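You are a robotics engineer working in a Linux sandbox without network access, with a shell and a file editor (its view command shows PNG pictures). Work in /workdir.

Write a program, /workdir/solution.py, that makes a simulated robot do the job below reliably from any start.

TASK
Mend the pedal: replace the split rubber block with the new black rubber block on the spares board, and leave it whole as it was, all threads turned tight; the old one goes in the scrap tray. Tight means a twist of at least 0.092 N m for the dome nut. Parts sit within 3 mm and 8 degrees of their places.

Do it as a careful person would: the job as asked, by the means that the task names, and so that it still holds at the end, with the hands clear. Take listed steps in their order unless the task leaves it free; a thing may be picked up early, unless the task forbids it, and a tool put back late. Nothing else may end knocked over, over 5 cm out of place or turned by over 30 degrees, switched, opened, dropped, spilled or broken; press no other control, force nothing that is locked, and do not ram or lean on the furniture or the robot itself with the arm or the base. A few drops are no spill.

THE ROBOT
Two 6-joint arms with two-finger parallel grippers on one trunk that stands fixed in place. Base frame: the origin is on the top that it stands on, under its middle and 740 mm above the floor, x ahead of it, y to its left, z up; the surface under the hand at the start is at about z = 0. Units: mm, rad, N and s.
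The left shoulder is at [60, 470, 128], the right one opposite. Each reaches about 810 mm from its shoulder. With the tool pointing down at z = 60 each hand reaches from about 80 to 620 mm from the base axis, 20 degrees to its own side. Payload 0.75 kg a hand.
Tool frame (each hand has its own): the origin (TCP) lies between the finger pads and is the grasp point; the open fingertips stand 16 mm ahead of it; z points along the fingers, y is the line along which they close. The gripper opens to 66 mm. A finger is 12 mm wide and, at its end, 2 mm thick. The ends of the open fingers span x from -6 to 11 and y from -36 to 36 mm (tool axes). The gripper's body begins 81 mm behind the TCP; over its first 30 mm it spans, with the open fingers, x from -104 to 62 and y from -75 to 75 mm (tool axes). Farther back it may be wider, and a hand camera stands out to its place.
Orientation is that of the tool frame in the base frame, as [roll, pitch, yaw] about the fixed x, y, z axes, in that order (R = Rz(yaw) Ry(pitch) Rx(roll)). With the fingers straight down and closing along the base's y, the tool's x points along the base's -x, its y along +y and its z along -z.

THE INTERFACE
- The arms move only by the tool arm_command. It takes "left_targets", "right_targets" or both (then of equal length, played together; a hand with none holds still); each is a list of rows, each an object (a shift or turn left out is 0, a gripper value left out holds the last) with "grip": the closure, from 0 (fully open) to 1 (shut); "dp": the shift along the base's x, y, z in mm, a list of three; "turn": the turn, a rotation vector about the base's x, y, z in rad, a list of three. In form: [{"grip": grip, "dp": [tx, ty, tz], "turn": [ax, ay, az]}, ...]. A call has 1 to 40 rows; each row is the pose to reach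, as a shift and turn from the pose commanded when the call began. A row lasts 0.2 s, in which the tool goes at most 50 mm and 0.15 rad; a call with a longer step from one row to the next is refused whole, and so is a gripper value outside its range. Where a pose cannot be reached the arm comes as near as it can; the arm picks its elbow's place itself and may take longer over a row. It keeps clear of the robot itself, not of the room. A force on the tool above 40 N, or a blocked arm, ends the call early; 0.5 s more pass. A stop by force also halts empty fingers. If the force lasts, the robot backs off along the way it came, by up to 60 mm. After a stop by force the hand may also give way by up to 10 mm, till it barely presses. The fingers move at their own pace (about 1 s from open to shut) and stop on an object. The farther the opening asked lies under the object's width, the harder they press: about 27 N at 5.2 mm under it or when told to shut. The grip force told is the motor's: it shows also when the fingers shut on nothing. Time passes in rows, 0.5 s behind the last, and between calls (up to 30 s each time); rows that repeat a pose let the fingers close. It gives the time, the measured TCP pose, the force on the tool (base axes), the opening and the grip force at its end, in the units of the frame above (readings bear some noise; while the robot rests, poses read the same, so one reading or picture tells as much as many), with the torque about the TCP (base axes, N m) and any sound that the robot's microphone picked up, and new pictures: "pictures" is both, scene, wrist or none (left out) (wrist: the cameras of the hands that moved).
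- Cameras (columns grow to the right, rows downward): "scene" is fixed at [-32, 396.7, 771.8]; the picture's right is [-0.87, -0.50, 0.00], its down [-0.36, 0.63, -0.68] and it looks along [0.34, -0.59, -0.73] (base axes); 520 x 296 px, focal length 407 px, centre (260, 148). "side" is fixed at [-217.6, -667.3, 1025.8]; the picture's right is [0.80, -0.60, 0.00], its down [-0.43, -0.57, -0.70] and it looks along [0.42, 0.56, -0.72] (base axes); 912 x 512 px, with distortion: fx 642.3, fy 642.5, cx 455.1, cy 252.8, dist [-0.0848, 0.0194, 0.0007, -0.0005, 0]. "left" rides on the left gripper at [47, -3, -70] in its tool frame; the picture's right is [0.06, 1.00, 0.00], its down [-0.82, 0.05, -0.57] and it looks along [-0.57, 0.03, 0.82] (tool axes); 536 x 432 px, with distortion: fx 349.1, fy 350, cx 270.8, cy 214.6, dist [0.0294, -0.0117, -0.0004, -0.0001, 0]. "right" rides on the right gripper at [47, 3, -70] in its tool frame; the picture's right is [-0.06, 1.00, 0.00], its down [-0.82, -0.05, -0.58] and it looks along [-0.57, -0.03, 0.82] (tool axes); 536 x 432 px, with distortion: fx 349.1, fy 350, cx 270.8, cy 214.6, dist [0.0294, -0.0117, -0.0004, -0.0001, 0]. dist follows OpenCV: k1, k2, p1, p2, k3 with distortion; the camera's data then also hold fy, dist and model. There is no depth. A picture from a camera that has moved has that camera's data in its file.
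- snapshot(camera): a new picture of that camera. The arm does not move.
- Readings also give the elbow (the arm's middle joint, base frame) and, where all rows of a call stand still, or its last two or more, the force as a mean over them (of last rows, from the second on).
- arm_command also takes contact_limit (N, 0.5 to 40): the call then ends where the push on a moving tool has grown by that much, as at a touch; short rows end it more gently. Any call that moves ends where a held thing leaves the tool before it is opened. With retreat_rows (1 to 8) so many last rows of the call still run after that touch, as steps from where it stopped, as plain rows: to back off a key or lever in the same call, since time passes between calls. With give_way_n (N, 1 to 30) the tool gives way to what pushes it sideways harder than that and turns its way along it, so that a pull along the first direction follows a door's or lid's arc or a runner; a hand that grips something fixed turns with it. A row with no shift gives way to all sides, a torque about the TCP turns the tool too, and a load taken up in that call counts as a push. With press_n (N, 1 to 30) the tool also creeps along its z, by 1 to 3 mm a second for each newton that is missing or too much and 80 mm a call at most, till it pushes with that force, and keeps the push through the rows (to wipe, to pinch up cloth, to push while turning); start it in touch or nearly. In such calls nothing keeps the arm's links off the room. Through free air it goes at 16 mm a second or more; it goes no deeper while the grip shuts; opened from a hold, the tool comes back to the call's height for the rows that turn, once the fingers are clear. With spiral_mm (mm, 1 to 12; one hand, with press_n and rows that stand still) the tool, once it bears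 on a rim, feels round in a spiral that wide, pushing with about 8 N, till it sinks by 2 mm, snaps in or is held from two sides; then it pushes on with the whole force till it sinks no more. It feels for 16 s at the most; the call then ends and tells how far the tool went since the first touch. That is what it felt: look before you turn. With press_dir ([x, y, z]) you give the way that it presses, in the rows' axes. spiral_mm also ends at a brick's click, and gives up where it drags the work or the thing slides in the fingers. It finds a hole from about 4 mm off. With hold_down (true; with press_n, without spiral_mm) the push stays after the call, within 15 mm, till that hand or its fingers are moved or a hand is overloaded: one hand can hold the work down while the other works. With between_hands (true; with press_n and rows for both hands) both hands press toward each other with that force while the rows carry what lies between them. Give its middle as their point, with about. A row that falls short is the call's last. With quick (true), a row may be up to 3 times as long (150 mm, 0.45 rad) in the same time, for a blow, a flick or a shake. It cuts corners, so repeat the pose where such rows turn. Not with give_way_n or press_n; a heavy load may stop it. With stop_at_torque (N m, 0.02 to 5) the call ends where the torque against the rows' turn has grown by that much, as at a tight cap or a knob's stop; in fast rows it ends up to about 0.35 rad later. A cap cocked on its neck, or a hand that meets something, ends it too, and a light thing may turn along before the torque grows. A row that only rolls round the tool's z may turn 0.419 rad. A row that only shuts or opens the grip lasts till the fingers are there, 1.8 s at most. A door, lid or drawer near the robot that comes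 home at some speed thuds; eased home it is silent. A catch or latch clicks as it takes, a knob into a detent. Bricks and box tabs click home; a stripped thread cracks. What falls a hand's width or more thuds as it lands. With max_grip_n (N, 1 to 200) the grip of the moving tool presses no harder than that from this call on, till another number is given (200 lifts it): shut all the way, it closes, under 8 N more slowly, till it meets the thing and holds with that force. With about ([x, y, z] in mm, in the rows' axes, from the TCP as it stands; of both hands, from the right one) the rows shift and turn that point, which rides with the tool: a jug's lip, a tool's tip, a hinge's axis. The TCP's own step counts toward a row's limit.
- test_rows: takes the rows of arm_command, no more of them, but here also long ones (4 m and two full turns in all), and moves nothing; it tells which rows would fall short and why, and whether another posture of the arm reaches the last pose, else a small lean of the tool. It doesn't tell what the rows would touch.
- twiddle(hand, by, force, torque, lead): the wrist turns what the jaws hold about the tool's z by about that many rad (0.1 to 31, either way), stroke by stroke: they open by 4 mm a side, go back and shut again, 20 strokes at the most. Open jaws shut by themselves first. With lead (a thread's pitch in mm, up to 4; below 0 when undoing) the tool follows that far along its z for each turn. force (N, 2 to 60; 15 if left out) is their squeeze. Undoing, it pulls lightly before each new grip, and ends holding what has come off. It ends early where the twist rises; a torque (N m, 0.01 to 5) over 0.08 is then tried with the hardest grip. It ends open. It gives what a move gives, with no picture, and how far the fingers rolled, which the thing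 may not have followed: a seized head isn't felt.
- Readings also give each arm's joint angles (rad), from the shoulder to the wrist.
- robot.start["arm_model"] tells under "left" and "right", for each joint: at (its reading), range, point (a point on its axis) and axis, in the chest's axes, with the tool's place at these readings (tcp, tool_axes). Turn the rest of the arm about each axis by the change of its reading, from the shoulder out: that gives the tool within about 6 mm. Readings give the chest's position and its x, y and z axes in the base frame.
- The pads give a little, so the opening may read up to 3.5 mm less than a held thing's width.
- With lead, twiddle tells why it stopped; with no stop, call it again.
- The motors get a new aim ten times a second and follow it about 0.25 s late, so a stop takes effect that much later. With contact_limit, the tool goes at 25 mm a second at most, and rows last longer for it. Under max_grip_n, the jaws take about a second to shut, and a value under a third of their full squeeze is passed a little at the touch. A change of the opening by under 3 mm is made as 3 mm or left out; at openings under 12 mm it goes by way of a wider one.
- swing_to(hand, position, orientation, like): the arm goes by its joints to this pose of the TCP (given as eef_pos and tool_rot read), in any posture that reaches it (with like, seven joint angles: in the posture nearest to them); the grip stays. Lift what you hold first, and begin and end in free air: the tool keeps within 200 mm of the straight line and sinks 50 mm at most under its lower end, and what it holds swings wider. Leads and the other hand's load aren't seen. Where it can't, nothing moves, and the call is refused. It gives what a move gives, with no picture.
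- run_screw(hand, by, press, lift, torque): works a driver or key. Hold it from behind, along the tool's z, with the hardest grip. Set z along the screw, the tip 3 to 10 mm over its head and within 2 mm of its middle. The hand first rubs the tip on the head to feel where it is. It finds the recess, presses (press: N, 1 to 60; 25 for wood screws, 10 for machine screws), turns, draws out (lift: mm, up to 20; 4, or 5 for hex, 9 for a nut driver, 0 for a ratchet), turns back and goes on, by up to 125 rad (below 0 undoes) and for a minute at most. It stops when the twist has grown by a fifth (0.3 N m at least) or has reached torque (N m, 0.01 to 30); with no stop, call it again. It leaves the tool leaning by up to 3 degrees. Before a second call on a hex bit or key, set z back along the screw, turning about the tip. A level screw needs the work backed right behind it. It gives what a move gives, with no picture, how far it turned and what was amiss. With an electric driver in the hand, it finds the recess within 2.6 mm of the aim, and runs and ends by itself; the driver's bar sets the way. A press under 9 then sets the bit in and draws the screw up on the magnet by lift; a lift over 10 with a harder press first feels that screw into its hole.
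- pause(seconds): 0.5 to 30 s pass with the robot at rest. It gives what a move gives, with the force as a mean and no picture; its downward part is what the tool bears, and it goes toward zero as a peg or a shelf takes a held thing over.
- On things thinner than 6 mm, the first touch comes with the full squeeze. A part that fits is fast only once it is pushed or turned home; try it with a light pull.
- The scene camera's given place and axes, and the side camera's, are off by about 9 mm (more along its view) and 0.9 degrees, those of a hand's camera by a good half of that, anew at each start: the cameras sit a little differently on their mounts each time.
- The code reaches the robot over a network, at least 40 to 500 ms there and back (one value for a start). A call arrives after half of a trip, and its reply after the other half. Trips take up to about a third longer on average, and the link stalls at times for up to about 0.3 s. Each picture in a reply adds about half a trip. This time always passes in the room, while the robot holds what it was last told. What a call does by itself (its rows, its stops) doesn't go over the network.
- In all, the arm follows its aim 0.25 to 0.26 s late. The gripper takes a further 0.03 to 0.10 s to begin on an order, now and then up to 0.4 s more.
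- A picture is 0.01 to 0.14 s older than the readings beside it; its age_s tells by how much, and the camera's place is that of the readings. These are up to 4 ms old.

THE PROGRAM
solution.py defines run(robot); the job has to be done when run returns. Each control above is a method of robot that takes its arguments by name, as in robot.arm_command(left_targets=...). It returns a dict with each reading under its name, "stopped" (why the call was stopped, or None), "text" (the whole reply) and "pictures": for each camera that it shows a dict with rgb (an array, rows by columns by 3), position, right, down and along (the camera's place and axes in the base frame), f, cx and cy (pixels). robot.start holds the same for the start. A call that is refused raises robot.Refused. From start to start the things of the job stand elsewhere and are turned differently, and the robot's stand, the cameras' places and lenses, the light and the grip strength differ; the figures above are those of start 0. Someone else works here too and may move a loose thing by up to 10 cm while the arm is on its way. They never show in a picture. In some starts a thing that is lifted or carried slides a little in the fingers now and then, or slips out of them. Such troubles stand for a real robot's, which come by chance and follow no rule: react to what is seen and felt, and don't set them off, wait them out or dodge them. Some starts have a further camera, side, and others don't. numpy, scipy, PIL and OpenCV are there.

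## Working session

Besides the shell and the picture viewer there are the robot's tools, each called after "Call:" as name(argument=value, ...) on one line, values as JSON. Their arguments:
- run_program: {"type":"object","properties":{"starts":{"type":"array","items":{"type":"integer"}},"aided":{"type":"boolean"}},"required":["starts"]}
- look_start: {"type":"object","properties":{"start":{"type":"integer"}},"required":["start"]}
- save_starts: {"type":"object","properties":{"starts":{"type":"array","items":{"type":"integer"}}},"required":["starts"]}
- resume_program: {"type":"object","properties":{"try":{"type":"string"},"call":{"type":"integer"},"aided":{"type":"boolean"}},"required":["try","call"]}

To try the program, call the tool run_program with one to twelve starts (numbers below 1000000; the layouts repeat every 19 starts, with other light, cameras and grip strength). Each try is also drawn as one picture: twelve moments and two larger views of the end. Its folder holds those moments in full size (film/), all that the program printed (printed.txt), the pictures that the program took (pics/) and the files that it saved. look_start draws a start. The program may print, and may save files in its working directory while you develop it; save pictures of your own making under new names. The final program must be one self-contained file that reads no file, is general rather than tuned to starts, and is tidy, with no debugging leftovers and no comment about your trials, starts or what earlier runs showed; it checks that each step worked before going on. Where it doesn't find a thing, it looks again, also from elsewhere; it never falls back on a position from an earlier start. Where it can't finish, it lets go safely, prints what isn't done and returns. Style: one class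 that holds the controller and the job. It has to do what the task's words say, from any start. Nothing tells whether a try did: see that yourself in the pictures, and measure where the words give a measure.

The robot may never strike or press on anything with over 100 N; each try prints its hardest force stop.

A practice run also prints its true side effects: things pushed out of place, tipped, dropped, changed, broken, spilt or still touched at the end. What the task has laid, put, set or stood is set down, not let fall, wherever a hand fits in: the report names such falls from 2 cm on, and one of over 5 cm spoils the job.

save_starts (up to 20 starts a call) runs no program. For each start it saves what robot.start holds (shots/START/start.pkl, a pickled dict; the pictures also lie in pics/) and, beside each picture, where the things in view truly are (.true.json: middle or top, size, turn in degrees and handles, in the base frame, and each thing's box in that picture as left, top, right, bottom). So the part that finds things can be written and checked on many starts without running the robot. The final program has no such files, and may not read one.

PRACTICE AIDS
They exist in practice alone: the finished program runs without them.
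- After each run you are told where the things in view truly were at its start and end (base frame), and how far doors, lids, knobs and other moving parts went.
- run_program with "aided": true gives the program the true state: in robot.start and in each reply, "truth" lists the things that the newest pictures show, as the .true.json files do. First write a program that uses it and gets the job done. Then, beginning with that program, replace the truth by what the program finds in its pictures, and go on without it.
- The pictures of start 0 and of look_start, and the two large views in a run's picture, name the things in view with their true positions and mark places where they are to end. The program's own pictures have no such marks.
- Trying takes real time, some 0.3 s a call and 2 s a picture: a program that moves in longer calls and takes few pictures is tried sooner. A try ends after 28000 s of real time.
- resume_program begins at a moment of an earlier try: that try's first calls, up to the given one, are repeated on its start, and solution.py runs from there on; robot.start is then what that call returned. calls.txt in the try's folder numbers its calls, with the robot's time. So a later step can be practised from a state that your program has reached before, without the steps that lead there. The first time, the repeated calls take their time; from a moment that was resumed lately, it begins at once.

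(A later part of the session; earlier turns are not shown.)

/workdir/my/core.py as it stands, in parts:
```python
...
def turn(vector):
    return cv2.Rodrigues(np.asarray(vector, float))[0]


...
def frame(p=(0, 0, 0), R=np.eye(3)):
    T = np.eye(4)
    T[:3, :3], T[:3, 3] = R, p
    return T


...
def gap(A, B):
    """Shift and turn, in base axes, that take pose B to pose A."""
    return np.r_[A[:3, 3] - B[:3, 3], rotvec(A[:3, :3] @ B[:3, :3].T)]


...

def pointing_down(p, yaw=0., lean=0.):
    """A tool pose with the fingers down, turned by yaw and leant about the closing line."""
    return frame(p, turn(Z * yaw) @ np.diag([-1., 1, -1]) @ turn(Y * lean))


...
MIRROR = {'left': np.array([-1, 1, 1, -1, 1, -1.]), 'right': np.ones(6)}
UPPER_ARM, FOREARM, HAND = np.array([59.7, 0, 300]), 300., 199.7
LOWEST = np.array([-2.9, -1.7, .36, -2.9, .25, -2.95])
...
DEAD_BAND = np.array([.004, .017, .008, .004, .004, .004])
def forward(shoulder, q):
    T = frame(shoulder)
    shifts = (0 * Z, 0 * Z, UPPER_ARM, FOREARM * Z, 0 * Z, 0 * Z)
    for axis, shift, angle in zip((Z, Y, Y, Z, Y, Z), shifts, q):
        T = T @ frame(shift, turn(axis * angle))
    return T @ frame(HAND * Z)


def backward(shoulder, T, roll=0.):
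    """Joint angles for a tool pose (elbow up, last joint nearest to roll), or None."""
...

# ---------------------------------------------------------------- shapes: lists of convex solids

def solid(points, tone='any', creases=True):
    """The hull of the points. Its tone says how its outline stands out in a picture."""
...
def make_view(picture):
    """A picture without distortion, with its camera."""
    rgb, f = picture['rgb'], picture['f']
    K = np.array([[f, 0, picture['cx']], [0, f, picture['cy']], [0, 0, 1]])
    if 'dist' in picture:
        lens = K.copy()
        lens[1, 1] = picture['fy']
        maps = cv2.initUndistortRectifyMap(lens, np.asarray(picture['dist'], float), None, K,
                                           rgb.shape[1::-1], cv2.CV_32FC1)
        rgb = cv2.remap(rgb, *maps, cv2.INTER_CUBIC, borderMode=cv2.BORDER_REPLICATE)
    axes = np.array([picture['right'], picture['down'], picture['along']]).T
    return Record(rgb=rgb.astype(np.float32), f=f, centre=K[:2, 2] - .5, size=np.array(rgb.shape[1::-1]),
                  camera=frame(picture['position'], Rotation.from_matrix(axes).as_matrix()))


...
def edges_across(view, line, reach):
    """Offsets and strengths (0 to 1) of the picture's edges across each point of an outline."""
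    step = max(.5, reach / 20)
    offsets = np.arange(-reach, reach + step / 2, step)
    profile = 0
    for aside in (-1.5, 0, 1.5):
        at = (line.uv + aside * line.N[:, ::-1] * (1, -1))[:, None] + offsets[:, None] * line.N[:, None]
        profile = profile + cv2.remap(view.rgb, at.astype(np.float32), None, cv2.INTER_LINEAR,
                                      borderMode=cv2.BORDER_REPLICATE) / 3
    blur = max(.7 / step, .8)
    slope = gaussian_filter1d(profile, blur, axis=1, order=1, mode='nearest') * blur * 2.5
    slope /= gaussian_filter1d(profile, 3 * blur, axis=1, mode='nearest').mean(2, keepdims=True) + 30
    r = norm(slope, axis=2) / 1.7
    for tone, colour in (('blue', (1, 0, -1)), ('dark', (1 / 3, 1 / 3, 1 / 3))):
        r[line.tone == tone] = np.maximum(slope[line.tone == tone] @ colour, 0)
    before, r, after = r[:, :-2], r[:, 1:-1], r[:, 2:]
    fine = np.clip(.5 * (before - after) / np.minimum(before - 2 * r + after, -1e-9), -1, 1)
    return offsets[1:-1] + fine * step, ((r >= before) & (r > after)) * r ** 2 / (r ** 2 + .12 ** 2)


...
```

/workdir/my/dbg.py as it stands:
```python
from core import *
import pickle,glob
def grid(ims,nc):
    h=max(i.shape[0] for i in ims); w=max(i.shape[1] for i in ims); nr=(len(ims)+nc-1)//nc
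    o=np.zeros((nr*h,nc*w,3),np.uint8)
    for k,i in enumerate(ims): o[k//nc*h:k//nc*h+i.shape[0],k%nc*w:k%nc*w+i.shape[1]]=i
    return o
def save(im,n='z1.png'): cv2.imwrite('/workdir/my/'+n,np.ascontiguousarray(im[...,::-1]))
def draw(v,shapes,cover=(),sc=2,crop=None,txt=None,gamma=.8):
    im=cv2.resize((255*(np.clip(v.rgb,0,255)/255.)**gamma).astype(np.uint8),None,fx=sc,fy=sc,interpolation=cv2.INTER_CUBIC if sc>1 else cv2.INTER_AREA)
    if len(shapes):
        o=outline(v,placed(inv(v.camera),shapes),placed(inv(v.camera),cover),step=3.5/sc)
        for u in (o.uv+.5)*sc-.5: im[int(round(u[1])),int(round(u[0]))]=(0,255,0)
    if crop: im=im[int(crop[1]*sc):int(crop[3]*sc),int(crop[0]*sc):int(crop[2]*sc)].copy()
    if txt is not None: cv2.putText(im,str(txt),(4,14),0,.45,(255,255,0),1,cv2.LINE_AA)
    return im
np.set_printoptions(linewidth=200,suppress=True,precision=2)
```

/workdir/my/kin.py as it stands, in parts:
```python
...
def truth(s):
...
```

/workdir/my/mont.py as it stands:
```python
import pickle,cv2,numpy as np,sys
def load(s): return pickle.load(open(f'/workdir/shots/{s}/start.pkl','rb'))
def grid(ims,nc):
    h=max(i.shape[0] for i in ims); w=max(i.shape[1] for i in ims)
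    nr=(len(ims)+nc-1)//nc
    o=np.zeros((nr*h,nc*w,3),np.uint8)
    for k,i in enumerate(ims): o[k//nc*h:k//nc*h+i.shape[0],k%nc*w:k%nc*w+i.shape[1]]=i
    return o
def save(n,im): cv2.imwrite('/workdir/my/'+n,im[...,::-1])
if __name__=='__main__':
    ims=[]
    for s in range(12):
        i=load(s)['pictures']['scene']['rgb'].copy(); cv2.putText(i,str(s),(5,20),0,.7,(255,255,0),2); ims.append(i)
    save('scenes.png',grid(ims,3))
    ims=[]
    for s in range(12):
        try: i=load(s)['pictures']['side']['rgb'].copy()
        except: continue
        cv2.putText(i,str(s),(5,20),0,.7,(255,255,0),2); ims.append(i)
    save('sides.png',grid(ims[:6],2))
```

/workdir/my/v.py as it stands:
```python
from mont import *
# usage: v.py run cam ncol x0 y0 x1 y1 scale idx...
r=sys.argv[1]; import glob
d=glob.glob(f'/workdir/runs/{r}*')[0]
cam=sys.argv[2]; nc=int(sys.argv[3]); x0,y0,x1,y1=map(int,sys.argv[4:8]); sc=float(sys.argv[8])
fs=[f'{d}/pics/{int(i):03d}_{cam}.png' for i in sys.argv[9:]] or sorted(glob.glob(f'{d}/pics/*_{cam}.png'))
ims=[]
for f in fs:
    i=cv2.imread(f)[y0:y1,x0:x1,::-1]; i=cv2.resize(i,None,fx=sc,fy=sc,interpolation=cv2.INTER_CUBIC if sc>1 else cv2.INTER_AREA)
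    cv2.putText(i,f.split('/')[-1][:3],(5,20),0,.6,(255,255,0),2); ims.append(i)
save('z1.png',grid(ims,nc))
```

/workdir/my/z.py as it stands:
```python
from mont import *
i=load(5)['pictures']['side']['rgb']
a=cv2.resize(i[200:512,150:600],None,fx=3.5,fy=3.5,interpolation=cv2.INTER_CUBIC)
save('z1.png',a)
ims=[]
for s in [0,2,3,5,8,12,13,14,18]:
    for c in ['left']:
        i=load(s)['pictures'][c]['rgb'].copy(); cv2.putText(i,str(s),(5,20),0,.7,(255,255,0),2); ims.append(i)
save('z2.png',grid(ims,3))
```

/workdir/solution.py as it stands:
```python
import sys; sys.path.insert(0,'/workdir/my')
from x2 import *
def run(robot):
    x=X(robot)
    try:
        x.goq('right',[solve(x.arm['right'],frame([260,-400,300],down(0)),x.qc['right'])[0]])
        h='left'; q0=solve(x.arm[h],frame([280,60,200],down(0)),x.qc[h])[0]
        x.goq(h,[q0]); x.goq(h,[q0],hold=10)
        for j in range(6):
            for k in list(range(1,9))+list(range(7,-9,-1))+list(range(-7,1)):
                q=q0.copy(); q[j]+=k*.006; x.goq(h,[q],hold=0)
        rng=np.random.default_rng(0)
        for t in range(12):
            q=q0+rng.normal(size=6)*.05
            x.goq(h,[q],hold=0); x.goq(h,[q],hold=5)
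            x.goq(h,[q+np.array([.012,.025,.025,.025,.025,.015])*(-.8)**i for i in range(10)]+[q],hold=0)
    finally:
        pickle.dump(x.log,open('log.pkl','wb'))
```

```bash
cd /workdir/my; cat ../runs/004_start1/solution.py; python v.py 004_start1 left 4 0 0 536 432 0.6 3 5 6 7 9 10 12 13 15 16 18 19 2>&1 | tail -1; ls ../runs/004_start1/pics | grep png | tr '\n' ' '; python - <<'E'
import pickle
from kin import truth
for s in range(19):
    t=truth(s)
    f=lambda n:[ (x['centre'],x.get('yaw'),x.get('tilt')) for x in t if x['name']==n]
    print(s,'H',[(c[:2],y) for c,y,_ in f('pedal holder')],'N',[x for x in f('black rubber block') if x[0][2]<60],'B',[(c[:2],y) for c,y,_ in f('spares board')],'T',[(c[:2],y) for c,y,_ in f('scrap tray')],'L',[(c[:2],y) for c,y,_ in f('pedal leaflet')])
E
```

```text
import sys,pickle; sys.path.insert(0,'/workdir/my')
from arm import *
class X:
    def __init__(s,r):
        s.r=r; s.last=r.start; s.log=[('start',{},r.start,None)]
        s.arm={h:arm_from(r.start,h) for h in('left','right')}
        s.qc={h:s.q(h) for h in s.arm}
    def q(s,h): return solve(s.arm[h],tool(s.last,h),np.array(s.last[h+'_joint angles'])[J6])[0]
    def goq(s,h,qs,hold=1,grip=None,**k):
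        a=s.arm[h]; T0=forward(a,s.qc[h])[0]; q0=s.qc[h]; rows=[]
        for q1 in qs:
            g=gap(forward(a,q1)[0],forward(a,q0)[0])
            n=int(max(np.linalg.norm(g[:3])/35,np.abs(q1-q0).max()/.1,np.linalg.norm(g[3:])/.11))+1
            rows+=[q0+(q1-q0)*i/n for i in range(1,n+1)]; q0=q1
        rows+=[q0]*hold
        while rows:
            part,rows=rows[:40],rows[40:]; T0=forward(a,s.qc[h])[0]
            R=[dict(dp=g[:3].tolist(),turn=g[3:].tolist(),**({} if grip is None else dict(grip=grip))) for g in(gap(forward(a,q)[0],T0) for q in part)]
            o=s.r.arm_command(**{h+'_targets':R},**(k if not rows else {})); s.last=o; s.qc[h]=part[-1]
            s.log.append(('cmd',h,o,s.qc[h].copy()))
            if o['stopped']: print('STOP',o['stopped']); raise SystemExit
def run(robot):
    x=X(robot); rng=np.random.default_rng(int(robot.start['left_eef_pos'][0]*10))
    try:
        H=[t for t in robot.start['truth'] if t['name']=='pedal holder'][0]; c=np.array(H['centre'])*[1,1,0]
        home={h:solve(x.arm[h],frame([260,sg*400,300],down(0)),x.qc[h])[0] for h,sg in(('left',1),('right',-1))}
        for h in home: x.goq(h,[home[h]])
        for h,sg in(('left',1),('right',-1)):
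            a=x.arm[h]; n=0; up=None
            for g in(.4,.8,0): x.goq(h,[home[h]],grip=g,pictures='wrist')
            for tr in range(3000):
                yaw=rng.uniform(-2.6,2.6); R=down(yaw,rng.uniform(-.3,.6))@turn([rng.normal()*.2,0,0])
                p=c+[0,0,70]-R@(np.array([47,0,-70])+rng.uniform(150,300)*np.array([-np.sin(t:=rng.uniform(.15,.6)),0,np.cos(t)]))
                T=frame(p,R); body=carry(T,box(170,150,-160,-81,-21)+box(17,72,-80,16))
                if body[:,2].min()<90 or (body[:,2].min()<160 and np.linalg.norm((carry(T,box(17,72,15,16))-c)[:,:2],axis=1).min()<75) or body[:8,2].min()<165: continue
                if ((body[:,0]>400)&(body[:,2]<290)).any() or (np.linalg.norm(body[:,:2],axis=1)<130).any() or body[:,0].min()<50: continue
                q0=home[h].copy(); q0[5]=sg*0+ (np.arctan2(-sg*(p[1]-sg*470),p[0]-60)+sg*yaw)
                q,e=solve(a,T,q0)
                if e>.1 or (np.abs(q[5])>2.9) or abs(q[3])>1.2 or q[4]>2.1 or q[2]<.4: continue
                U=T.copy(); U[2,3]=max(240,p[2]); qu,e=solve(a,U,q)
                if e>.1: continue
                x.goq(h,([up] if up is not None else [])+[qu,q+rng.normal(size=6)*.0],hold=2,pictures='wrist'); up=qu; n+=1
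                if n%3==0:
                    d=rng.normal(size=6)*.03
                    x.goq(h,[q+d],hold=2,pictures='wrist')
                if n==18: break
            print(h,n)
            x.goq(h,([up] if up is not None else [])+[home[h]])
    finally:
        pickle.dump(x.log,open('log.pkl','wb'))
TypeError: 'NoneType' object is not subscriptable
000_left.png 000_right.png 000_scene.png 000_side.png 003_left.png 005_left.png 006_left.png 007_left.png 009_left.png 010_left.png 012_left.png 013_left.png 015_left.png 016_left.png 018_left.png 019_left.png 020_left.png 022_left.png 023_left.png 025_left.png 027_left.png 029_left.png 030_left.png 032_left.png 033_left.png 037_left.png 038_left.png 039_left.png 041_left.png 044_left.png 045_left.png 048_right.png 049_right.png 050_right.png 051_right.png 053_right.png 054_right.png 056_right.png 057_right.png 058_right.png 060_right.png 061_right.png 062_right.png 064_right.png 065_right.png 066_right.png 068_right.png 069_right.png 071_right.png 072_right.png 074_right.png 075_right.png 077_right.png 078_right.png 079_right.png 081_right.png 082_right.png 083_right.png 0 H [([328.0, 15.0], -75.0)] N [([365.0, 123.0, 33.0], -129.0, 0)] B [([252.0, 207.0], -88.0)] T [([281.0, -192.0], -92.0)] L [([537.0, -6.0], -87.0)]
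1 H [([182.0, 14.0], -64.0)] N [([385.0, 148.0, 33.0], -15.0, 0)] B [([277.0, 221.0], -85.0)] T [([273.0, -174.0], -100.0)] L [([534.0, 38.0], -93.0)]
2 H [([347.0, -36.0], -113.0)] N [([226.0, 148.0, 45.0], 156.0, 0)] B [([260.0, 159.0], -95.0)] T [([257.0, -227.0], -101.0)] L [([550.0, -23.0], -90.0)]
3 H [([337.0, 12.0], -89.0)] N [([207.0, 70.0, 33.0], -92.0, 0)] B [([248.0, 198.0], -83.0)] T [([250.0, -177.0], -121.0)] L [([541.0, 5.0], -91.0)]
4 H [([243.0, 34.0], -91.0)] N [([364.0, 129.0, 33.0], 45.0, 0)] B [([243.0, 216.0], -83.0)] T [([290.0, -138.0], -80.0)] L [([538.0, -8.0], -82.0)]
5 H [([361.0, 63.0], -105.0)] N [([224.0, 13.0, 33.0], 48.0, 0)] B [([264.0, 261.0], -84.0)] T [([293.0, -118.0], -74.0)] L [([545.0, 75.0], -89.0)]
6 H [([216.0, 8.0], -81.0)] N [([276.0, 128.0, 45.0], 3.0, 0)] B [([258.0, 212.0], -99.0)] T [([252.0, -182.0], -79.0)] L [([552.0, 41.0], -93.0)]
7 H [([163.0, 112.0], -67.0)] N [([326.0, 92.0, 33.0], -75.0, 0)] B [([247.0, 327.0], -93.0)] T [] L [([525.0, 108.0], -74.0)]
8 H [([341.0, 18.0], -91.0)] N [([266.0, 161.0, 45.0], -133.0, 0)] B [([264.0, 209.0], -87.0)] T [([253.0, -176.0], -105.0)] L [([530.0, 22.0], -94.0)]
9 H [([261.0, 62.0], -103.0)] N [([331.0, 283.0, 33.0], -12.0, 0)] B [([208.0, 262.0], -92.0)] T [([226.0, -121.0], -73.0)] L [([494.0, 109.0], -89.0)]
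10 H [([165.0, 61.0], -79.0)] N [([108.0, 241.0, 12.0], 179.0, 90)] B [([232.0, 257.0], -100.0)] T [] L [([487.0, 69.0], -83.0)]
11 H [([131.0, 74.0], -76.0)] N [([224.0, 114.0, 12.0], -12.0, 90)] B [([246.0, 258.0], -91.0)] T [] L [([475.0, 98.0], -94.0)]
12 H [([334.0, 29.0], -84.0)] N [([213.0, -25.0, 33.0], -57.0, 0)] B [([271.0, 228.0], -91.0)] T [([267.0, -164.0], -108.0)] L [([538.0, 46.0], -92.0)]
13 H [([315.0, 21.0], -84.0)] N [([218.0, 219.0, 45.0], 158.0, 0)] B [([267.0, 214.0], -88.0)] T [([266.0, -179.0], -108.0)] L [([544.0, 11.0], -104.0)]
14 H [([277.0, 14.0], -101.0)] N [([300.0, 136.0, 45.0], -29.0, 0)] B [([282.0, 213.0], -97.0)] T [([261.0, -185.0], -94.0)] L [([549.0, 46.0], -101.0)]
15 H [([282.0, -81.0], -101.0)] N [([299.0, 66.0, 45.0], -24.0, 0)] B [] T [([258.0, -265.0], -84.0)] L [([526.0, -61.0], -91.0)]
16 H [([139.0, 115.0], -120.0)] N [([322.0, 344.0, 33.0], -40.0, 0)] B [([220.0, 308.0], -90.0)] T [] L [([479.0, 105.0], -84.0)]
17 H [([348.0, 9.0], -79.0)] N [([282.0, 145.0, 45.0], 86.0, 0)] B [([282.0, 221.0], -97.0)] T [([263.0, -171.0], -104.0)] L [([554.0, -2.0], -91.0)]
18 H [([360.0, 34.0], -87.0)] N [([315.0, 190.0, 45.0], -128.0, 0)] B [([268.0, 223.0], -84.0)] T [([245.0, -137.0], -92.0)] L [([542.0, 20.0], -89.0)]
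```

```bash
cd /workdir/my; python v.py 004_start1 left 4 0 0 536 432 0.65 0 3 6 7 9 10 12 13 15 16 18 19; cat ../runs/002_start4/printed.txt | cut -c1-330 | head -40;  cat ../runs/003_start4/printed.txt | cut -c1-400 | head -40
```

```text
/workdir/runs/002_start4 True 2
right t 2.8 err [3.5 1.7 6.6] [ 0.38  0.11 -0.03] F [2.6, 1.8, 2.0] [0.05, -0.14, -0.02] None 66.1
t: 2.8
left_eef_pos: [307.5, 176.4, 291.0]
left_tool_rot: [3.133, -0.007, -3.141]
left_wrist_force: [-0.6, 0.2, -0.2]
left_wrist_torque: [-0.07, -0.06, -0.01]
left_width: 66.1
left_gripper_force: 0.1
left_joint angles: [0.871, 0.12, 0.0, 1.208, 0.002, 1.826, 0.869]
left_elbow: [121.1, 396.8, 419.1]
right_eef_pos: [253.5, -348.3, 306.6]
right_tool_rot: [3.135, -0.002, 3.141]
right_wrist_force: [2.6, 1.8, 2.0]
right_wrist_torque: [0.05, -0.14, -0.02]
right_width: 66.1
right_gripper_force: 0.1
right_joint angles: [0.555, -0.398, 0.0, 1.702, 0.007, 1.836, 0.557]
right_elbow: [7.9, -502.1, 428.0]
right joints allow a turn about the tool's z of: [2.443, -3.491]
chest position: [0.1, -0.1, 127.8]
chest axes: [[1.0, 0.0, 0.0], [0.0, 1.0, 0.0], [0.0, 0.0, 1.0]]
left t 3.9 err [ 0.  -0.2  0.3] [ 0.   -0.11  0.  ] F [0.1, 1.1, -0.9] [-0.06, -0.03, -0.03] None 66.1
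left t 5.2 err [ 0.  -0.3  0.4] [ 0.   -0.11  0.  ] F [-0.8, 0.1, -0.9] [-0.06, -0.04, -0.03] None 45.8
left t 6.5 err [ 0.  -0.3  0.5] [ 0.   -0.11  0.  ] F [0.0, -0.5, 0.6] [-0.04, 0.01, -0.02] None 25.9
left t 7.8 err [ 0.  -0.3  0.4] [ 0.   -0.11  0.  ] F [-0.1, 0.9, -0.1] [-0.03, 0.02, 0.01] None 12.9
left t 9.1 err [ 0.  -0.4  0.4] [ 0.   -0.11  0.  ] F [-0.5, 0.0, 0.1] [-0.01, 0.03, -0.01] None 0.0
left t 10.9 err [ 0.  -0.4  0.5] [-0.   -0.11 -0.13] F [-1.0, 0.8, -1.6] [-0.08, -0.01, 0.0] None 65.5
left t 13.0 err [-2.4  2.4  0.6] [ 0.08 -0.4  -0.18] F [-2.3, 5.0, -3.9] [-0.1, -0.02, -0.07] None 65.5
left t 14.7 err [ -0.8  -2.1 -13.4] [ 1.76  0.31 -0.3 ] F [2.2, -5.5, 2.9] [0.07, 0.04, -0.01] None 65.5
left t 15.9 err [ -1.   -0.2 -10.5] [ 1.3   0.09 -0.3 ] F [1.9, -5.6, 3.4] [0.02, 0.03, -0.03] None 65.5
left t 17.2 err [ -2.1  -0.7 -11.3] [ 1.59  0.26 -0.13] F [2.0, -4.7, 0.3] [0.08, 0.05, 0.02] None 65.5
left t 18.4 err [-2.6  0.6  0.3] [-0.03 -0.52 -0.12] F [0.3, -1.9, 8.6] [-0.11, 0.06, -0.05] None 65.1
left t 19.4 err [-2.9  1.9 -7.6] [ 0.78 -0.13 -0.06] F [-0.4, 2.0, -0.4] [-0.1, -0.03, 0.01] None 65.5
left t 20.9 err [-1.5  3.6 -0.3] [ 0.02 -0.52 -0.12] F [-1.4, 5.6, -2.2] [-0.09, 0.0, -0.03] None 65.5
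left t 22.0 err [-1.1  1.6  5. ] [-0.45 -0.56 -0.12] F [0.0, -0.2, 0.8] [0.05, 0.04, 0.02] None 65.5
left t 24.1 err [  0.5  -2.2 -13.2] [1.1  0.59 0.22] F [0.7, -4.9, -0.8] [-0.07, -0.05, 0.01] None 65.5
left t 26.2 err [ -0.8   1.2 -10.9] [1.51 1.56 0.36] F [-0.8, 0.6, -2.2] [-0.08, -0.06, 0.02] None 65.5
left t 27.7 err [-0.5  0.9  0.3] [-0.04  1.19  0.44] F [-1.2, 4.2, -0.3] [-0.06, -0.03, 0.01] None 65.5
left t 29.2 err [ -1.3   0.1 -11.4] [1.59 1.77 0.35] F [2.6, -5.4, -0.1] [0.06, 0.11, 0.02] None 65.5
1 right t 2.8 p [253.5, -348.3, 306.6] rot [3.135, -0.002, 3.141] F [2.6, 1.8, 2.0] T [0.05, -0.14, -0.02] w 66.1 g 0.1 q6 0.557 | 
2 left t 4.9 p [242.8, 71.0, 194.5] rot [-3.138, 0.005, 3.126] F [-0.2, 0.6, 0.4] T [0.09, 0.05, -0.01] w 22.8 g 0.0 q6 1.126 | 
5 left t 8.0 p [242.8, 68.1, 163.5] rot [-3.141, -0.004, 3.126] F [-0.7, 1.6, 0.5] T [-0.06, -0.08, 0.02] w 22.8 g 0.1 q6 1.124 | 
8 left t 11.3 p [243.2, 68.0, 142.2] rot [-3.14, -0.002, 3.123] F [-1.0, -0.8, 4.2] T [0.06, 0.06, -0.02] w 22.8 g 0.0 q6 1.121 | 
9 left t 13.2 p [243.3, 66.7, 142.3] rot [-3.134, 0.001, 3.121] F [-0.6, -1.4, 3.4] T [-0.21, 0.07, -0.02] w 11.5 g 13.3 q6 1.121 | 
t 69.9 p [240.9, 65.6, 147.7] rot [3.126, -0.002, 2.506] F [-0.8, 1.1, -0.1] T [-0.05, -0.09, -0.02] w 19.6 g 0.0 q6 0.522 | fingers rolled: -12.008 / strokes: 6
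[{'name': 'dome nut', 'centre': [243.0, 68.0, 134.0], 'size': [12.0, 14.0, 16.0], 'yaw': -126.0, 'tilt': 0, 'foot_top_z': [126.0, 141.0]}, {'name': 'dome nut', 'centre': [242.0, 0.0, 132.0], 'size': [12.0, 14.0, 16.0], 'yaw': -90.0, 'tilt': 0, 'foot_top_z': [124.0, 139.0]}]
11 left t 71.0 p [240.9, 65.6, 147.7] rot [3.126, -0.002, 2.506] F [-0.2, 0.4, -1.5] T [-0.06, -0.04, 0.01] w 19.6 g 0.1 q6 0.522 | 
t 134.1 p [240.5, 65.4, 145.4] rot [3.131, -0.009, 1.883] F [-0.8, 0.4, -0.1] T [-0.05, -0.06, -0.03] w 19.6 g 0.2 q6 -0.101 | fingers rolled: -12.008 / strokes: 6
[{'name': 'dome nut', 'centre': [243.0, 68.0, 135.0], 'size': [12.0, 14.0, 16.0], 'yaw': -161.0, 'tilt': 0, 'foot_top_z': [128.0, 143.0]}, {'name': 'dome nut', 'centre': [242.0, 0.0, 132.0], 'size': [12.0, 14.0, 16.0], 'yaw': -90.0, 'tilt': 0, 'foot_top_z': [124.0, 139.0]}]
13 left t 135.1 p [240.5, 65.4, 145.4] rot [3.131, -0.009, 1.883] F [-0.7, 0.7, 0.3] T [-0.06, -0.06, -0.03] w 19.6 g 0.1 q6 -0.101 | 
t 187.0 p [240.3, 66.9, 144.0] rot [3.138, 0.016, -1.868] F [-1.0, 0.2, 0.0] T [-0.07, -0.04, 0.0] w 19.2 g 0.1 q6 2.428 | fingers rolled: -12.008 / strokes: 5
[{'name': 'dome nut', 'centre': [243.0, 68.0, 137.0], 'size': [12.0, 14.0, 16.0], 'yaw': 163.0, 'tilt': 0, 'foot_top_z': [130.0, 145.0]}, {'name': 'dome nut', 'centre': [242.0, 0.0, 132.0], 'size': [12.0, 14.0, 16.0], 'yaw': -90.0, 'tilt': 0, 'foot_top_z': [124.0, 139.0]}]
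15 left t 188.1 p [240.3, 66.9, 144.1] rot [3.138, 0.016, -1.868] F [-1.0, 0.4, 0.3] T [-0.05, -0.04, 0.01] w 19.2 g 0.1 q6 2.428 | 
t 247.1 p [239.7, 66.3, 148.2] rot [3.131, 0.012, -2.464] F [0.4, -1.1, 1.0] T [0.06, 0.02, 0.0] w 19.2 g 0.0 q6 1.834 | fingers rolled: -12.008 / strokes: 5
[{'name': 'dome nut', 'centre': [243.0, 68.0, 138.0], 'size': [12.0, 14.0, 16.0], 'yaw': 132.0, 'tilt': 0, 'foot_top_z': [130.0, 145.0]}, {'name': 'dome nut', 'centre': [242.0, 0.0, 132.0], 'size': [12.0, 14.0, 16.0], 'yaw': -90.0, 'tilt': 0, 'foot_top_z': [124.0, 139.0]}]
17 left t 248.1 p [239.7, 66.3, 148.1] rot [3.131, 0.012, -2.464] F [0.8, -0.4, 1.6] T [0.1, -0.01, -0.01] w 19.2 g 0.0 q6 1.834 | 
18 left t 249.4 p [240.3, 66.4, 180.3] rot [3.116, 0.016, -2.463] F [-0.5, 0.7, -2.5] T [-0.08, -0.05, 0.03] w 19.2 g 0.1 q6 1.834 | 
19 left t 251.4 p [232.5, 197.1, 206.7] rot [-3.126, -0.023, 3.123] F [2.0, -2.7, 0.5] T [-0.06, -0.02, -0.01] w 19.2 g 0.1 q6 0.969 | 
20 left t 253.4 p [227.7, 202.1, 52.9] rot [-3.12, 0.012, 3.123] F [0.2, 0.1, 1.4] T [0.09, 0.08, -0.01] w 19.2 g 0.0 q6 0.988 | 
21 left t 256.1 p [227.8, 201.9, 29.8] rot [-3.119, 0.012, 3.123] F [-0.7, 0.8, 8.0] T [0.04, 0.11, 0.01] w 18.9 g 0.1 q6 0.988 | 
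22 left t 257.6 p [227.4, 201.7, 30.0] rot [-3.117, 0.012, 3.123] F [0.1, -0.6, 0.9] T [0.07, 0.05, -0.02] w 23.1 g 0.2 q6 0.988 | 
23 left t 258.9 p [224.5, 206.7, 46.0] rot [3.133, -0.009, 3.122] F [-0.3, 0.2, -3.1] T [-0.12, -0.06, 0.03] w 23.1 g 0.2 q6 0.988 | 
24 left t 261.0 p [227.9, 202.9, 195.0] rot [3.133, -0.009, 3.124] F [0.7, 0.5, -3.1] T [-0.1, -0.06, 0.02] w 23.1 g 0.0 q6 0.99 | 
25 left t 263.3 p [240.6, 0.3, 196.9] rot [-3.124, 0.016, 3.117] F [-2.2, 4.7, -2.8] T [-0.09, -0.04, 0.01] w 23.1 g 0.0 q6 1.18 | 
28 left t 266.6 p [242.4, 0.0, 163.0] rot [3.138, -0.005, 3.128] F [-0.1, 0.2, 0.9] T [0.05, 0.03, 0.0] w 23.1 g 0.1 q6 1.183 | 
31 left t 269.8 p [242.8, -0.0, 141.7] rot [3.141, 0.0, 3.121] F [1.7, -4.0, 8.5] T [0.04, 0.09, -0.07] w 22.8 g 0.1 q6 1.178 | 
32 left t 271.9 p [242.5, -1.2, 142.4] rot [-3.135, 0.0, 3.126] F [1.8, -5.9, 3.1] T [-0.08, -0.03, 0.03] w 11.5 g 13.3 q6 1.183 | 
t 344.7 p [239.9, -1.4, 160.0] rot [3.137, 0.012, 2.583] F [-0.9, 0.9, -0.4] T [-0.1, -0.05, 0.02] w 0.0 g 17.1 q6 0.653 | fingers rolled: -2.409 / strokes: 4 / stopped: the grip shut on nothing
[{'name': 'dome nut', 'centre': [243.0, 68.0, 138.0], 'size': [12.0, 14.0, 16.0], 'yaw': 132.0, 'tilt': 0, 'foot_top_z': [130.0, 145.0]}, {'name': 'dome nut', 'centre': [242.0, 0.0, 132.0], 'size': [12.0, 14.0, 16.0], 'yaw': 48.0, 'tilt': 0, 'foot_top_z': [124.0, 140.0]}]
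34 left t 345.7 p [239.9, -1.4, 160.0] rot [3.137, 0.012, 2.583] F [-0.4, 1.1, -0.3] T [-0.05, -0.05, -0.03] w 0.0 g 16.7 q6 0.653 | 
35 left t 347.0 p [239.3, -1.1, 203.3] rot [3.14, 0.017, 2.585] F [-1.5, 5.7, -2.3] T [-0.1, -0.04, -0.02] w 0.0 g 16.5 q6 0.653 | 
36 left t 349.4 p [199.8, 195.6, 198.4] rot [3.126, -0.002, 3.117] F [1.3, -3.1, 0.8] T [0.05, 0.0, -0.02] w 0.0 g 16.4 q6 1.079 | 
37 left t 351.5 p [200.7, 203.5, 54.2] rot [-3.117, 0.016, 3.133] F [0.4, -0.9, 1.8] T [0.09, 0.05, 0.0] w 0.0 g 16.7 q6 1.077 | 
38 left t 354.1 p [200.4, 203.6, 29.8] rot [-3.117, 0.014, 3.133] F [0.7, -0.1, 1.2] T [0.1, 0.04, -0.05] w 0.0 g 16.5 q6 1.075 | 
39 left t 355.6 p [200.7, 205.2, 29.7] rot [-3.122, 0.014, 3.131] F [0.3, 1.7, 6.1] T [0.02, 0.06, -0.04] w 22.8 g 0.1 q6 1.073 | 
40 left t 356.9 p [197.9, 210.0, 46.3] rot [3.133, -0.002, 3.131] F [-0.1, 0.4, -3.2] T [-0.01, -0.07, -0.02] w 23.1 g 0.1 q6 1.075 | 
41 left t 359.1 p [199.6, 203.3, 197.2] rot [3.135, -0.002, 3.131] F [0.5, -0.4, -2.3] T [-0.1, -0.05, -0.01] w 23.1 g 0.0 q6 1.079 | 
42 left t 361.1 p [244.2, 34.9, 195.0] rot [-3.119, 0.01, 3.123] F [-1.6, 4.4, -1.6] T [-0.09, -0.04, -0.02] w 65.8 g 0.1 q6 1.15 | 
43 left t 362.6 p [164.0, 34.2, 150.1] rot [3.112, -0.005, 3.124] F [2.1, -4.2, 1.0] T [0.05, 0.05, 0.01] w 65.8 g 0.1 q6 1.319 | [ WARN:0@0.018] global loadsave.cpp:275 findDecoder imread_('/workdir/runs/004_start14/pics/003_left.png'): can't open/read file: check file path/integrity
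Traceback (most recent call last):
  File "/workdir/my/v.py", line 9, in <module>
    i=cv2.imread(f)[y0:y1,x0:x1,::-1]; i=cv2.resize(i,None,fx=sc,fy=sc,interpolation=cv2.INTER_CUBIC if sc>1 else cv2.INTER_AREA)
      ~~~~~~~~~~~~~^^^^^^^^^^^^^^^^^^
TypeError: 'NoneType' object is not subscriptable
```

View /workdir/my/z1.png

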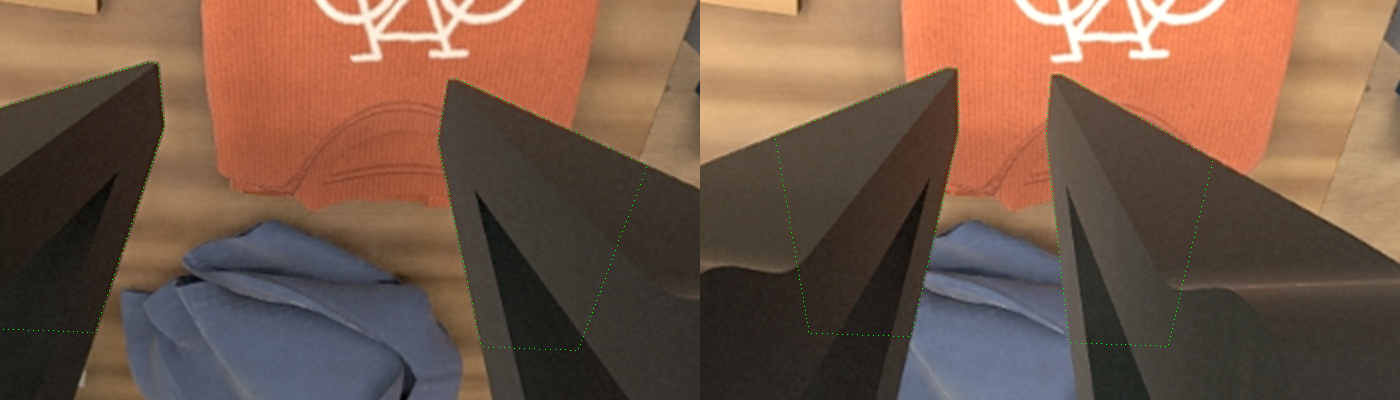

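```bash
cd /workdir/my; sed -i "s#d=glob.glob(f'/workdir/runs/{r}\*')\[0\]#d=sorted(glob.glob(f'/workdir/runs/{r}*'))[0]#" v.py; python v.py 004_start1 left 4 0 0 536 432 0.65 0 3 6 7 9 10 12 13 15 16 18 19
```

```text
(no output)
```

View /workdir/my/z1.png

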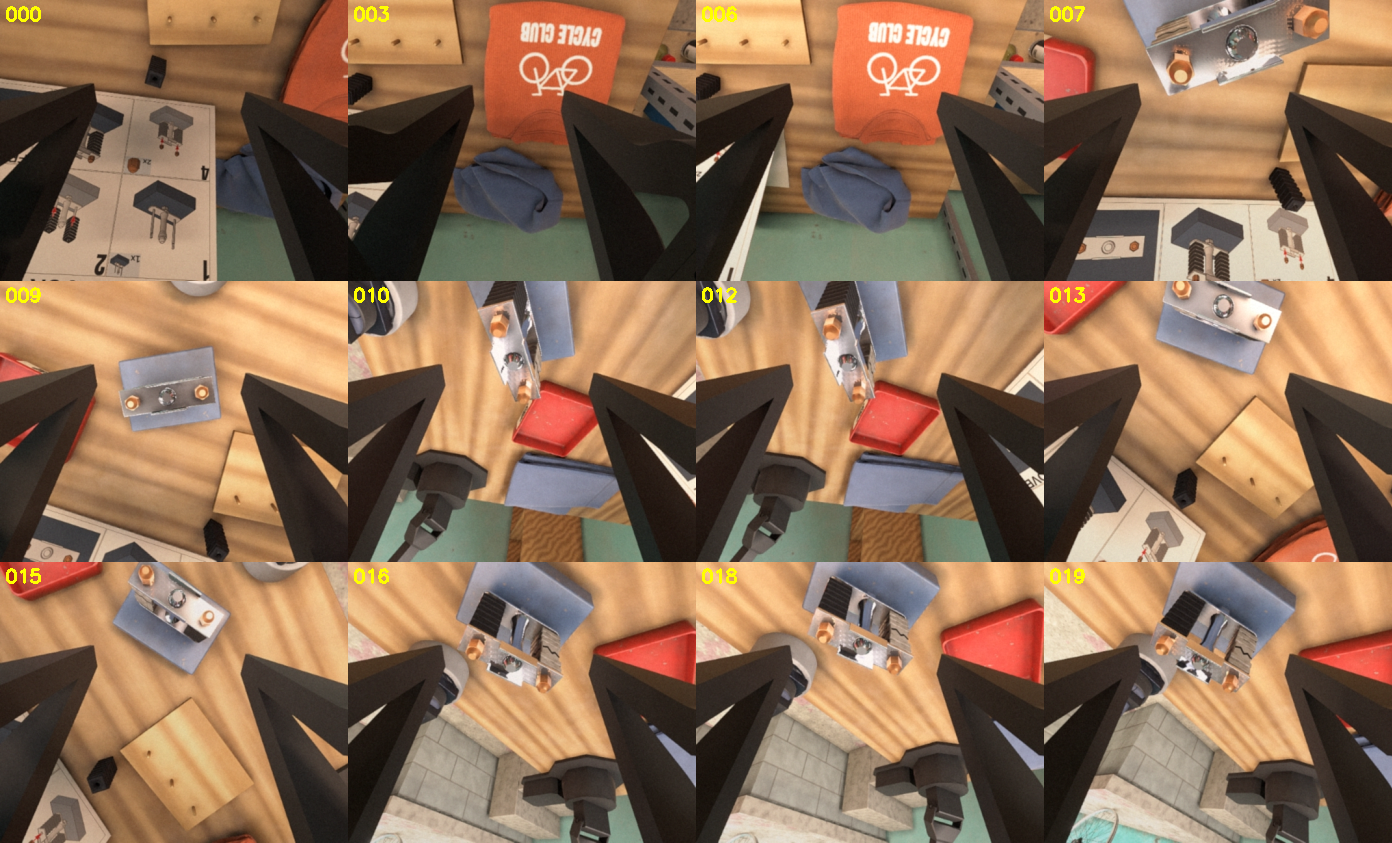

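```bash
cd /workdir/my; mkdir -p old; mv a[1-9].py z.py scenes.png sides.png old/ 2>/dev/null; df -h /workdir | tail -1
python - <<'E'
s=open('core.py').read()
s=s.replace("return Record(rgb=rgb.astype(np.float32), f=f,","return Record(rgb=rgb, f=f,")
s=s.replace("""    profile = 0
    for aside in (-1.5, 0, 1.5):""","""    profile, rgb = 0, view.rgb.astype(np.float32)
    for aside in (-1.5, 0, 1.5):""").replace("cv2.remap(view.rgb, at.astype","cv2.remap(rgb, at.astype")
s=s.replace('''def pointing_down(''','''def between(A, B, share):
    step = gap(B, A) * share
    return frame(A[:3, 3] + step[:3], turn(step[3:]) @ A[:3, :3])


def pointing_down(''')
s=s.replace('''

# ---------------------------------------------------------------- shapes: lists''','''

def reach_for(shoulder, T, roll=0.):
    """Joint angles for a tool pose; at arm's length the tool leans as much as it has to."""
    out = T[:3, 3] - shoulder
    axis = np.cross(out, Z) / norm(out[:2])
    for lean in np.arange(0, 1.2, .004):
        R = turn(axis * lean) @ T[:3, :3]
        if norm(out - HAND * R[:, 2]) < LONGEST:
            return backward(shoulder, frame(T[:3, 3], R), roll)
    return None


# ---------------------------------------------------------------- shapes: lists''')
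s=s.replace("UPPER_ARM, FOREARM, HAND = np.array([59.7, 0, 300]), 300., 199.7","UPPER_ARM, FOREARM, HAND, LONGEST = np.array([59.7, 0, 300]), 300., 199.7, 594.")
open('core.py','w').write(s)
E
cat > job.py <<'E'
from core import *

# ---------------------------------------------------------------- the job


class Trouble(Exception):
    """A step did not work."""


class PedalJob:
    def __init__(self, robot):
        self.robot, self.reading = robot, robot.start
        self.arms = []
        for name, side in (('left', 1), ('right', -1)):
            arm = Record(name=name, side=side, shoulder=np.array([60., 470 * side, 128]),
                         offsets=np.zeros(6), play=np.zeros(6), load=None)
            arm.aim, read = self.motors(arm)
            arm.mount = arm.stated_mount = inv(read) @ make_view(robot.start['pictures'][name]).camera
            self.arms.append(arm)
        self.views = []

    # ------------------------------------------------------------ readings

    def motors(self, arm):
        """The joint angles and the tool's pose as the motors read them."""
        R = Rotation.from_euler('xyz', self.reading[arm.name + '_tool_rot']).as_matrix()
        return (np.delete(self.reading[arm.name + '_joint angles'], 2) * MIRROR[arm.name],
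                frame(self.reading[arm.name + '_eef_pos'], R))

    def tool(self, arm, motors=None, offsets=None):
        """Where the tool truly is, as far as the calibration tells."""
        q, read = motors or self.motors(arm)
        offsets = arm.offsets if offsets is None else offsets
        return forward(arm.shoulder, q + offsets) @ inv(forward(arm.shoulder, q)) @ read

    def joints(self, arm):
        q = self.motors(arm)[0] + arm.offsets
        exact = backward(arm.shoulder, self.tool(arm), q[5])
        return q if exact is None else exact

    def width(self, arm):
        return self.reading[arm.name + '_width']

    def look(self, arm):
        if arm.name not in self.reading.get('pictures', {}):
            self.reading = {**self.reading, **self.robot.snapshot(camera=arm.name)}
        view = make_view(self.reading['pictures'][arm.name])
        view.arm, view.motors, view.width = arm, self.motors(arm), self.width(arm)
        view.camera = self.tool(arm) @ arm.mount
        self.views.append(view)
        return view

    # ------------------------------------------------------------ motion

    def command(self, arm, rows, **options):
        self.reading = self.robot.arm_command(**{arm.name + '_targets': rows}, **options)
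        if self.reading['stopped']:
            arm.aim, arm.play = self.motors(arm)[0], np.zeros(6)
        return not self.reading['stopped']

    def follow(self, arm, path, width=None, **options):
        """Plays joint angles row by row, taking up the dead band of each joint that turns back."""
        q, aim, play, aims = self.joints(arm), arm.aim, arm.play, []
        for goal in path:
            pushed = np.clip(play + (goal - q) / .002, -1, 1)
            aim = aim + goal - q + DEAD_BAND * (pushed - play)
            aim[2] = max(aim[2], .3)
            q, play = goal, pushed
            aims.append(aim)
        arm.play = play
        grip = {} if width is None else {'grip': 1 - width / 66}
        for first in range(0, len(aims), 40):
            start = forward(arm.shoulder, arm.aim)
            steps = [gap(forward(arm.shoulder, aim), start) for aim in aims[first:first + 40]]
            arm.aim = aims[first + len(steps) - 1]
            if not self.command(arm, [dict(dp=s[:3].tolist(), turn=s[3:].tolist(), **grip) for s in steps],
                                **options):
                raise Trouble(f'the {arm.name} arm was stopped: {self.reading["stopped"]}')

    def swing(self, arm, q, goal):
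        """Rows from one posture to another."""
        far = norm(gap(forward(arm.shoulder, goal), forward(arm.shoulder, q))[:3])
        rows = int(max(far / 24, (np.abs(goal - q) @ (1, .6, .6, 1, .6, 1)) / .1)) + 1
        return list(np.linspace(q, goal, rows + 1)[1:])

    def survey(self):
        for arm in self.arms:
            self.follow(arm, self.swing(arm, self.joints(arm), self.home(arm)))
        for arm in self.arms:
            for bearing, radius in ((.3, 300), (.8, 320), (1.3, 320), (1.15, 450), (.75, 430)):
                yaw = -arm.side * bearing
                p = arm.shoulder + turn(Z * yaw) @ (radius, 0, 210)
                goal = reach_for(arm.shoulder, pointing_down(p, yaw, .25))
                self.follow(arm, self.swing(arm, self.joints(arm), goal) + [goal])
                self.look(arm)
            self.follow(arm, self.swing(arm, self.joints(arm), self.home(arm)))

    def home(self, arm):
        return backward(arm.shoulder, pointing_down((290, 400 * arm.side, 300), -.3 * arm.side))
E
cat > harness.py <<'E'
import pickle,time,os,traceback
from dbg import *
class Logged:
    """records calls"""
    def __init__(s,r): s.r=r; s.start=r.start; s.Refused=r.Refused; s.n=0; s.log=[]; s.f=open('log.txt','w')
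    def __getattr__(s,name):
        def call(**k):
            o=getattr(s.r,name)(**k); s.n+=1
            s.log.append((name,k,{a:b for a,b in o.items() if a!='pictures'}))
            h=k.get('hand') or ('left' if 'left_targets' in k else 'right' if 'right_targets' in k else None)
            if h and h+'_width' in o:
                keep=[l for l in o['text'].split('\n') if not l.startswith(('left_','right_','chest','t:','left joints','right joints'))]
                ex={a:b for a,b in k.items() if not a.endswith('_targets')}
                s.f.write(f"#{s.n} {name[:3]} {h[0]} r{len(k.get(h+'_targets',[]))} {ex or ''} t {o['t']} p {o[h+'_eef_pos']} F {o[h+'_wrist_force']} Tz {o[h+'_wrist_torque'][2]} w {o[h+'_width']} g {o[h+'_gripper_force']} q6 {o[h+'_joint angles'][6]} {' / '.join(keep)}\n")
            else: s.f.write(f"#{s.n} {name} {k if name!='test_rows' else o['text']} {list(o)if s.n<4 else ''}\n")
            s.f.flush(); return o
        return call
    def note(s,*a): print(*a,file=s.f); s.f.flush()
E
cat > ../solution.py <<'E'
import sys; sys.path.insert(0,'/workdir/my')
from harness import *
from job import *
def run(robot):
    r=Logged(robot); j=PedalJob(r)
    try: j.survey()
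    finally: j.robot=None; pickle.dump((j,robot.start.get('truth')),open('state.pkl','wb'))
E
python - <<'E'
from core import *
sh=np.array([60.,470,128])
for bearing, radius in ((.3, 300), (.8, 320), (1.3, 320), (1.15, 450), (.75, 430)):
    yaw=-bearing; p=sh+turn(Z*yaw)@(radius,0,210); T=pointing_down(p,yaw,.25); q=reach_for(sh,T); print(p.round(),q.round(2),gap(forward(sh,q),T).round(2))
print(backward(sh,pointing_down((290,400,300),-.3)))
E
```

```text
/dev/vda        252G  1.9G   80G   3% /
[347. 381. 338.] [-0.3   0.03  1.18  0.    2.18  0.  ] [ 0.  0.  0. -0. -0.  0.]
[283. 240. 338.] [-0.8   0.11  1.09  0.    2.2   0.  ] [-0.  0.  0. -0.  0. -0.]
[146. 162. 338.] [-1.3   0.11  1.09 -0.    2.2   0.  ] [-0. -0.  0. -0. -0.  0.]
[244.  59. 338.] [-1.15  0.42  0.6   0.    2.03  0.  ] [ 0.    0.    0.   -0.32 -0.14 -0.  ]
[375. 177. 338.] [-0.75  0.41  0.6   0.    2.13  0.  ] [ 0.    0.    0.   -0.17 -0.18  0.  ]
[-0.29544084 -0.36483555  1.69963205  0.          1.80679615  0.00455916]
```

```bash
cd /workdir/my; sed -i 's/(radius, 0, 210)/(radius, 0, 180)/; s/pointing_down(p, yaw, .25)/pointing_down(p, yaw, .2)/' job.py
python - <<'E'
from core import *
sh=np.array([60.,470,128])
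for bearing, radius in ((.3, 300), (.8, 320), (1.3, 320), (1.15, 450), (.75, 430)):
    yaw=-bearing; p=sh+turn(Z*yaw)@(radius,0,180); T=pointing_down(p,yaw,.2); q=reach_for(sh,T); print(p.round(),q.round(2),gap(forward(sh,q),T).round(2))
E
```

```text
[347. 381. 308.] [-0.3  -0.04  1.36 -0.    2.02  0.  ] [-0.  0. -0.  0.  0. -0.]
[283. 240. 308.] [-0.8   0.03  1.27  0.    2.03  0.  ] [0. 0. 0. 0. 0. 0.]
[146. 162. 308.] [-1.3   0.03  1.27 -0.    2.03  0.  ] [-0.  0.  0.  0.  0. -0.]
[244.  59. 308.] [-1.15  0.48  0.6   0.    2.09  0.  ] [-0.    0.   -0.   -0.15 -0.07 -0.  ]
[375. 177. 308.] [-0.75  0.48  0.6  -0.    2.2   0.  ] [-0.    0.    0.   -0.04 -0.04  0.  ]
```

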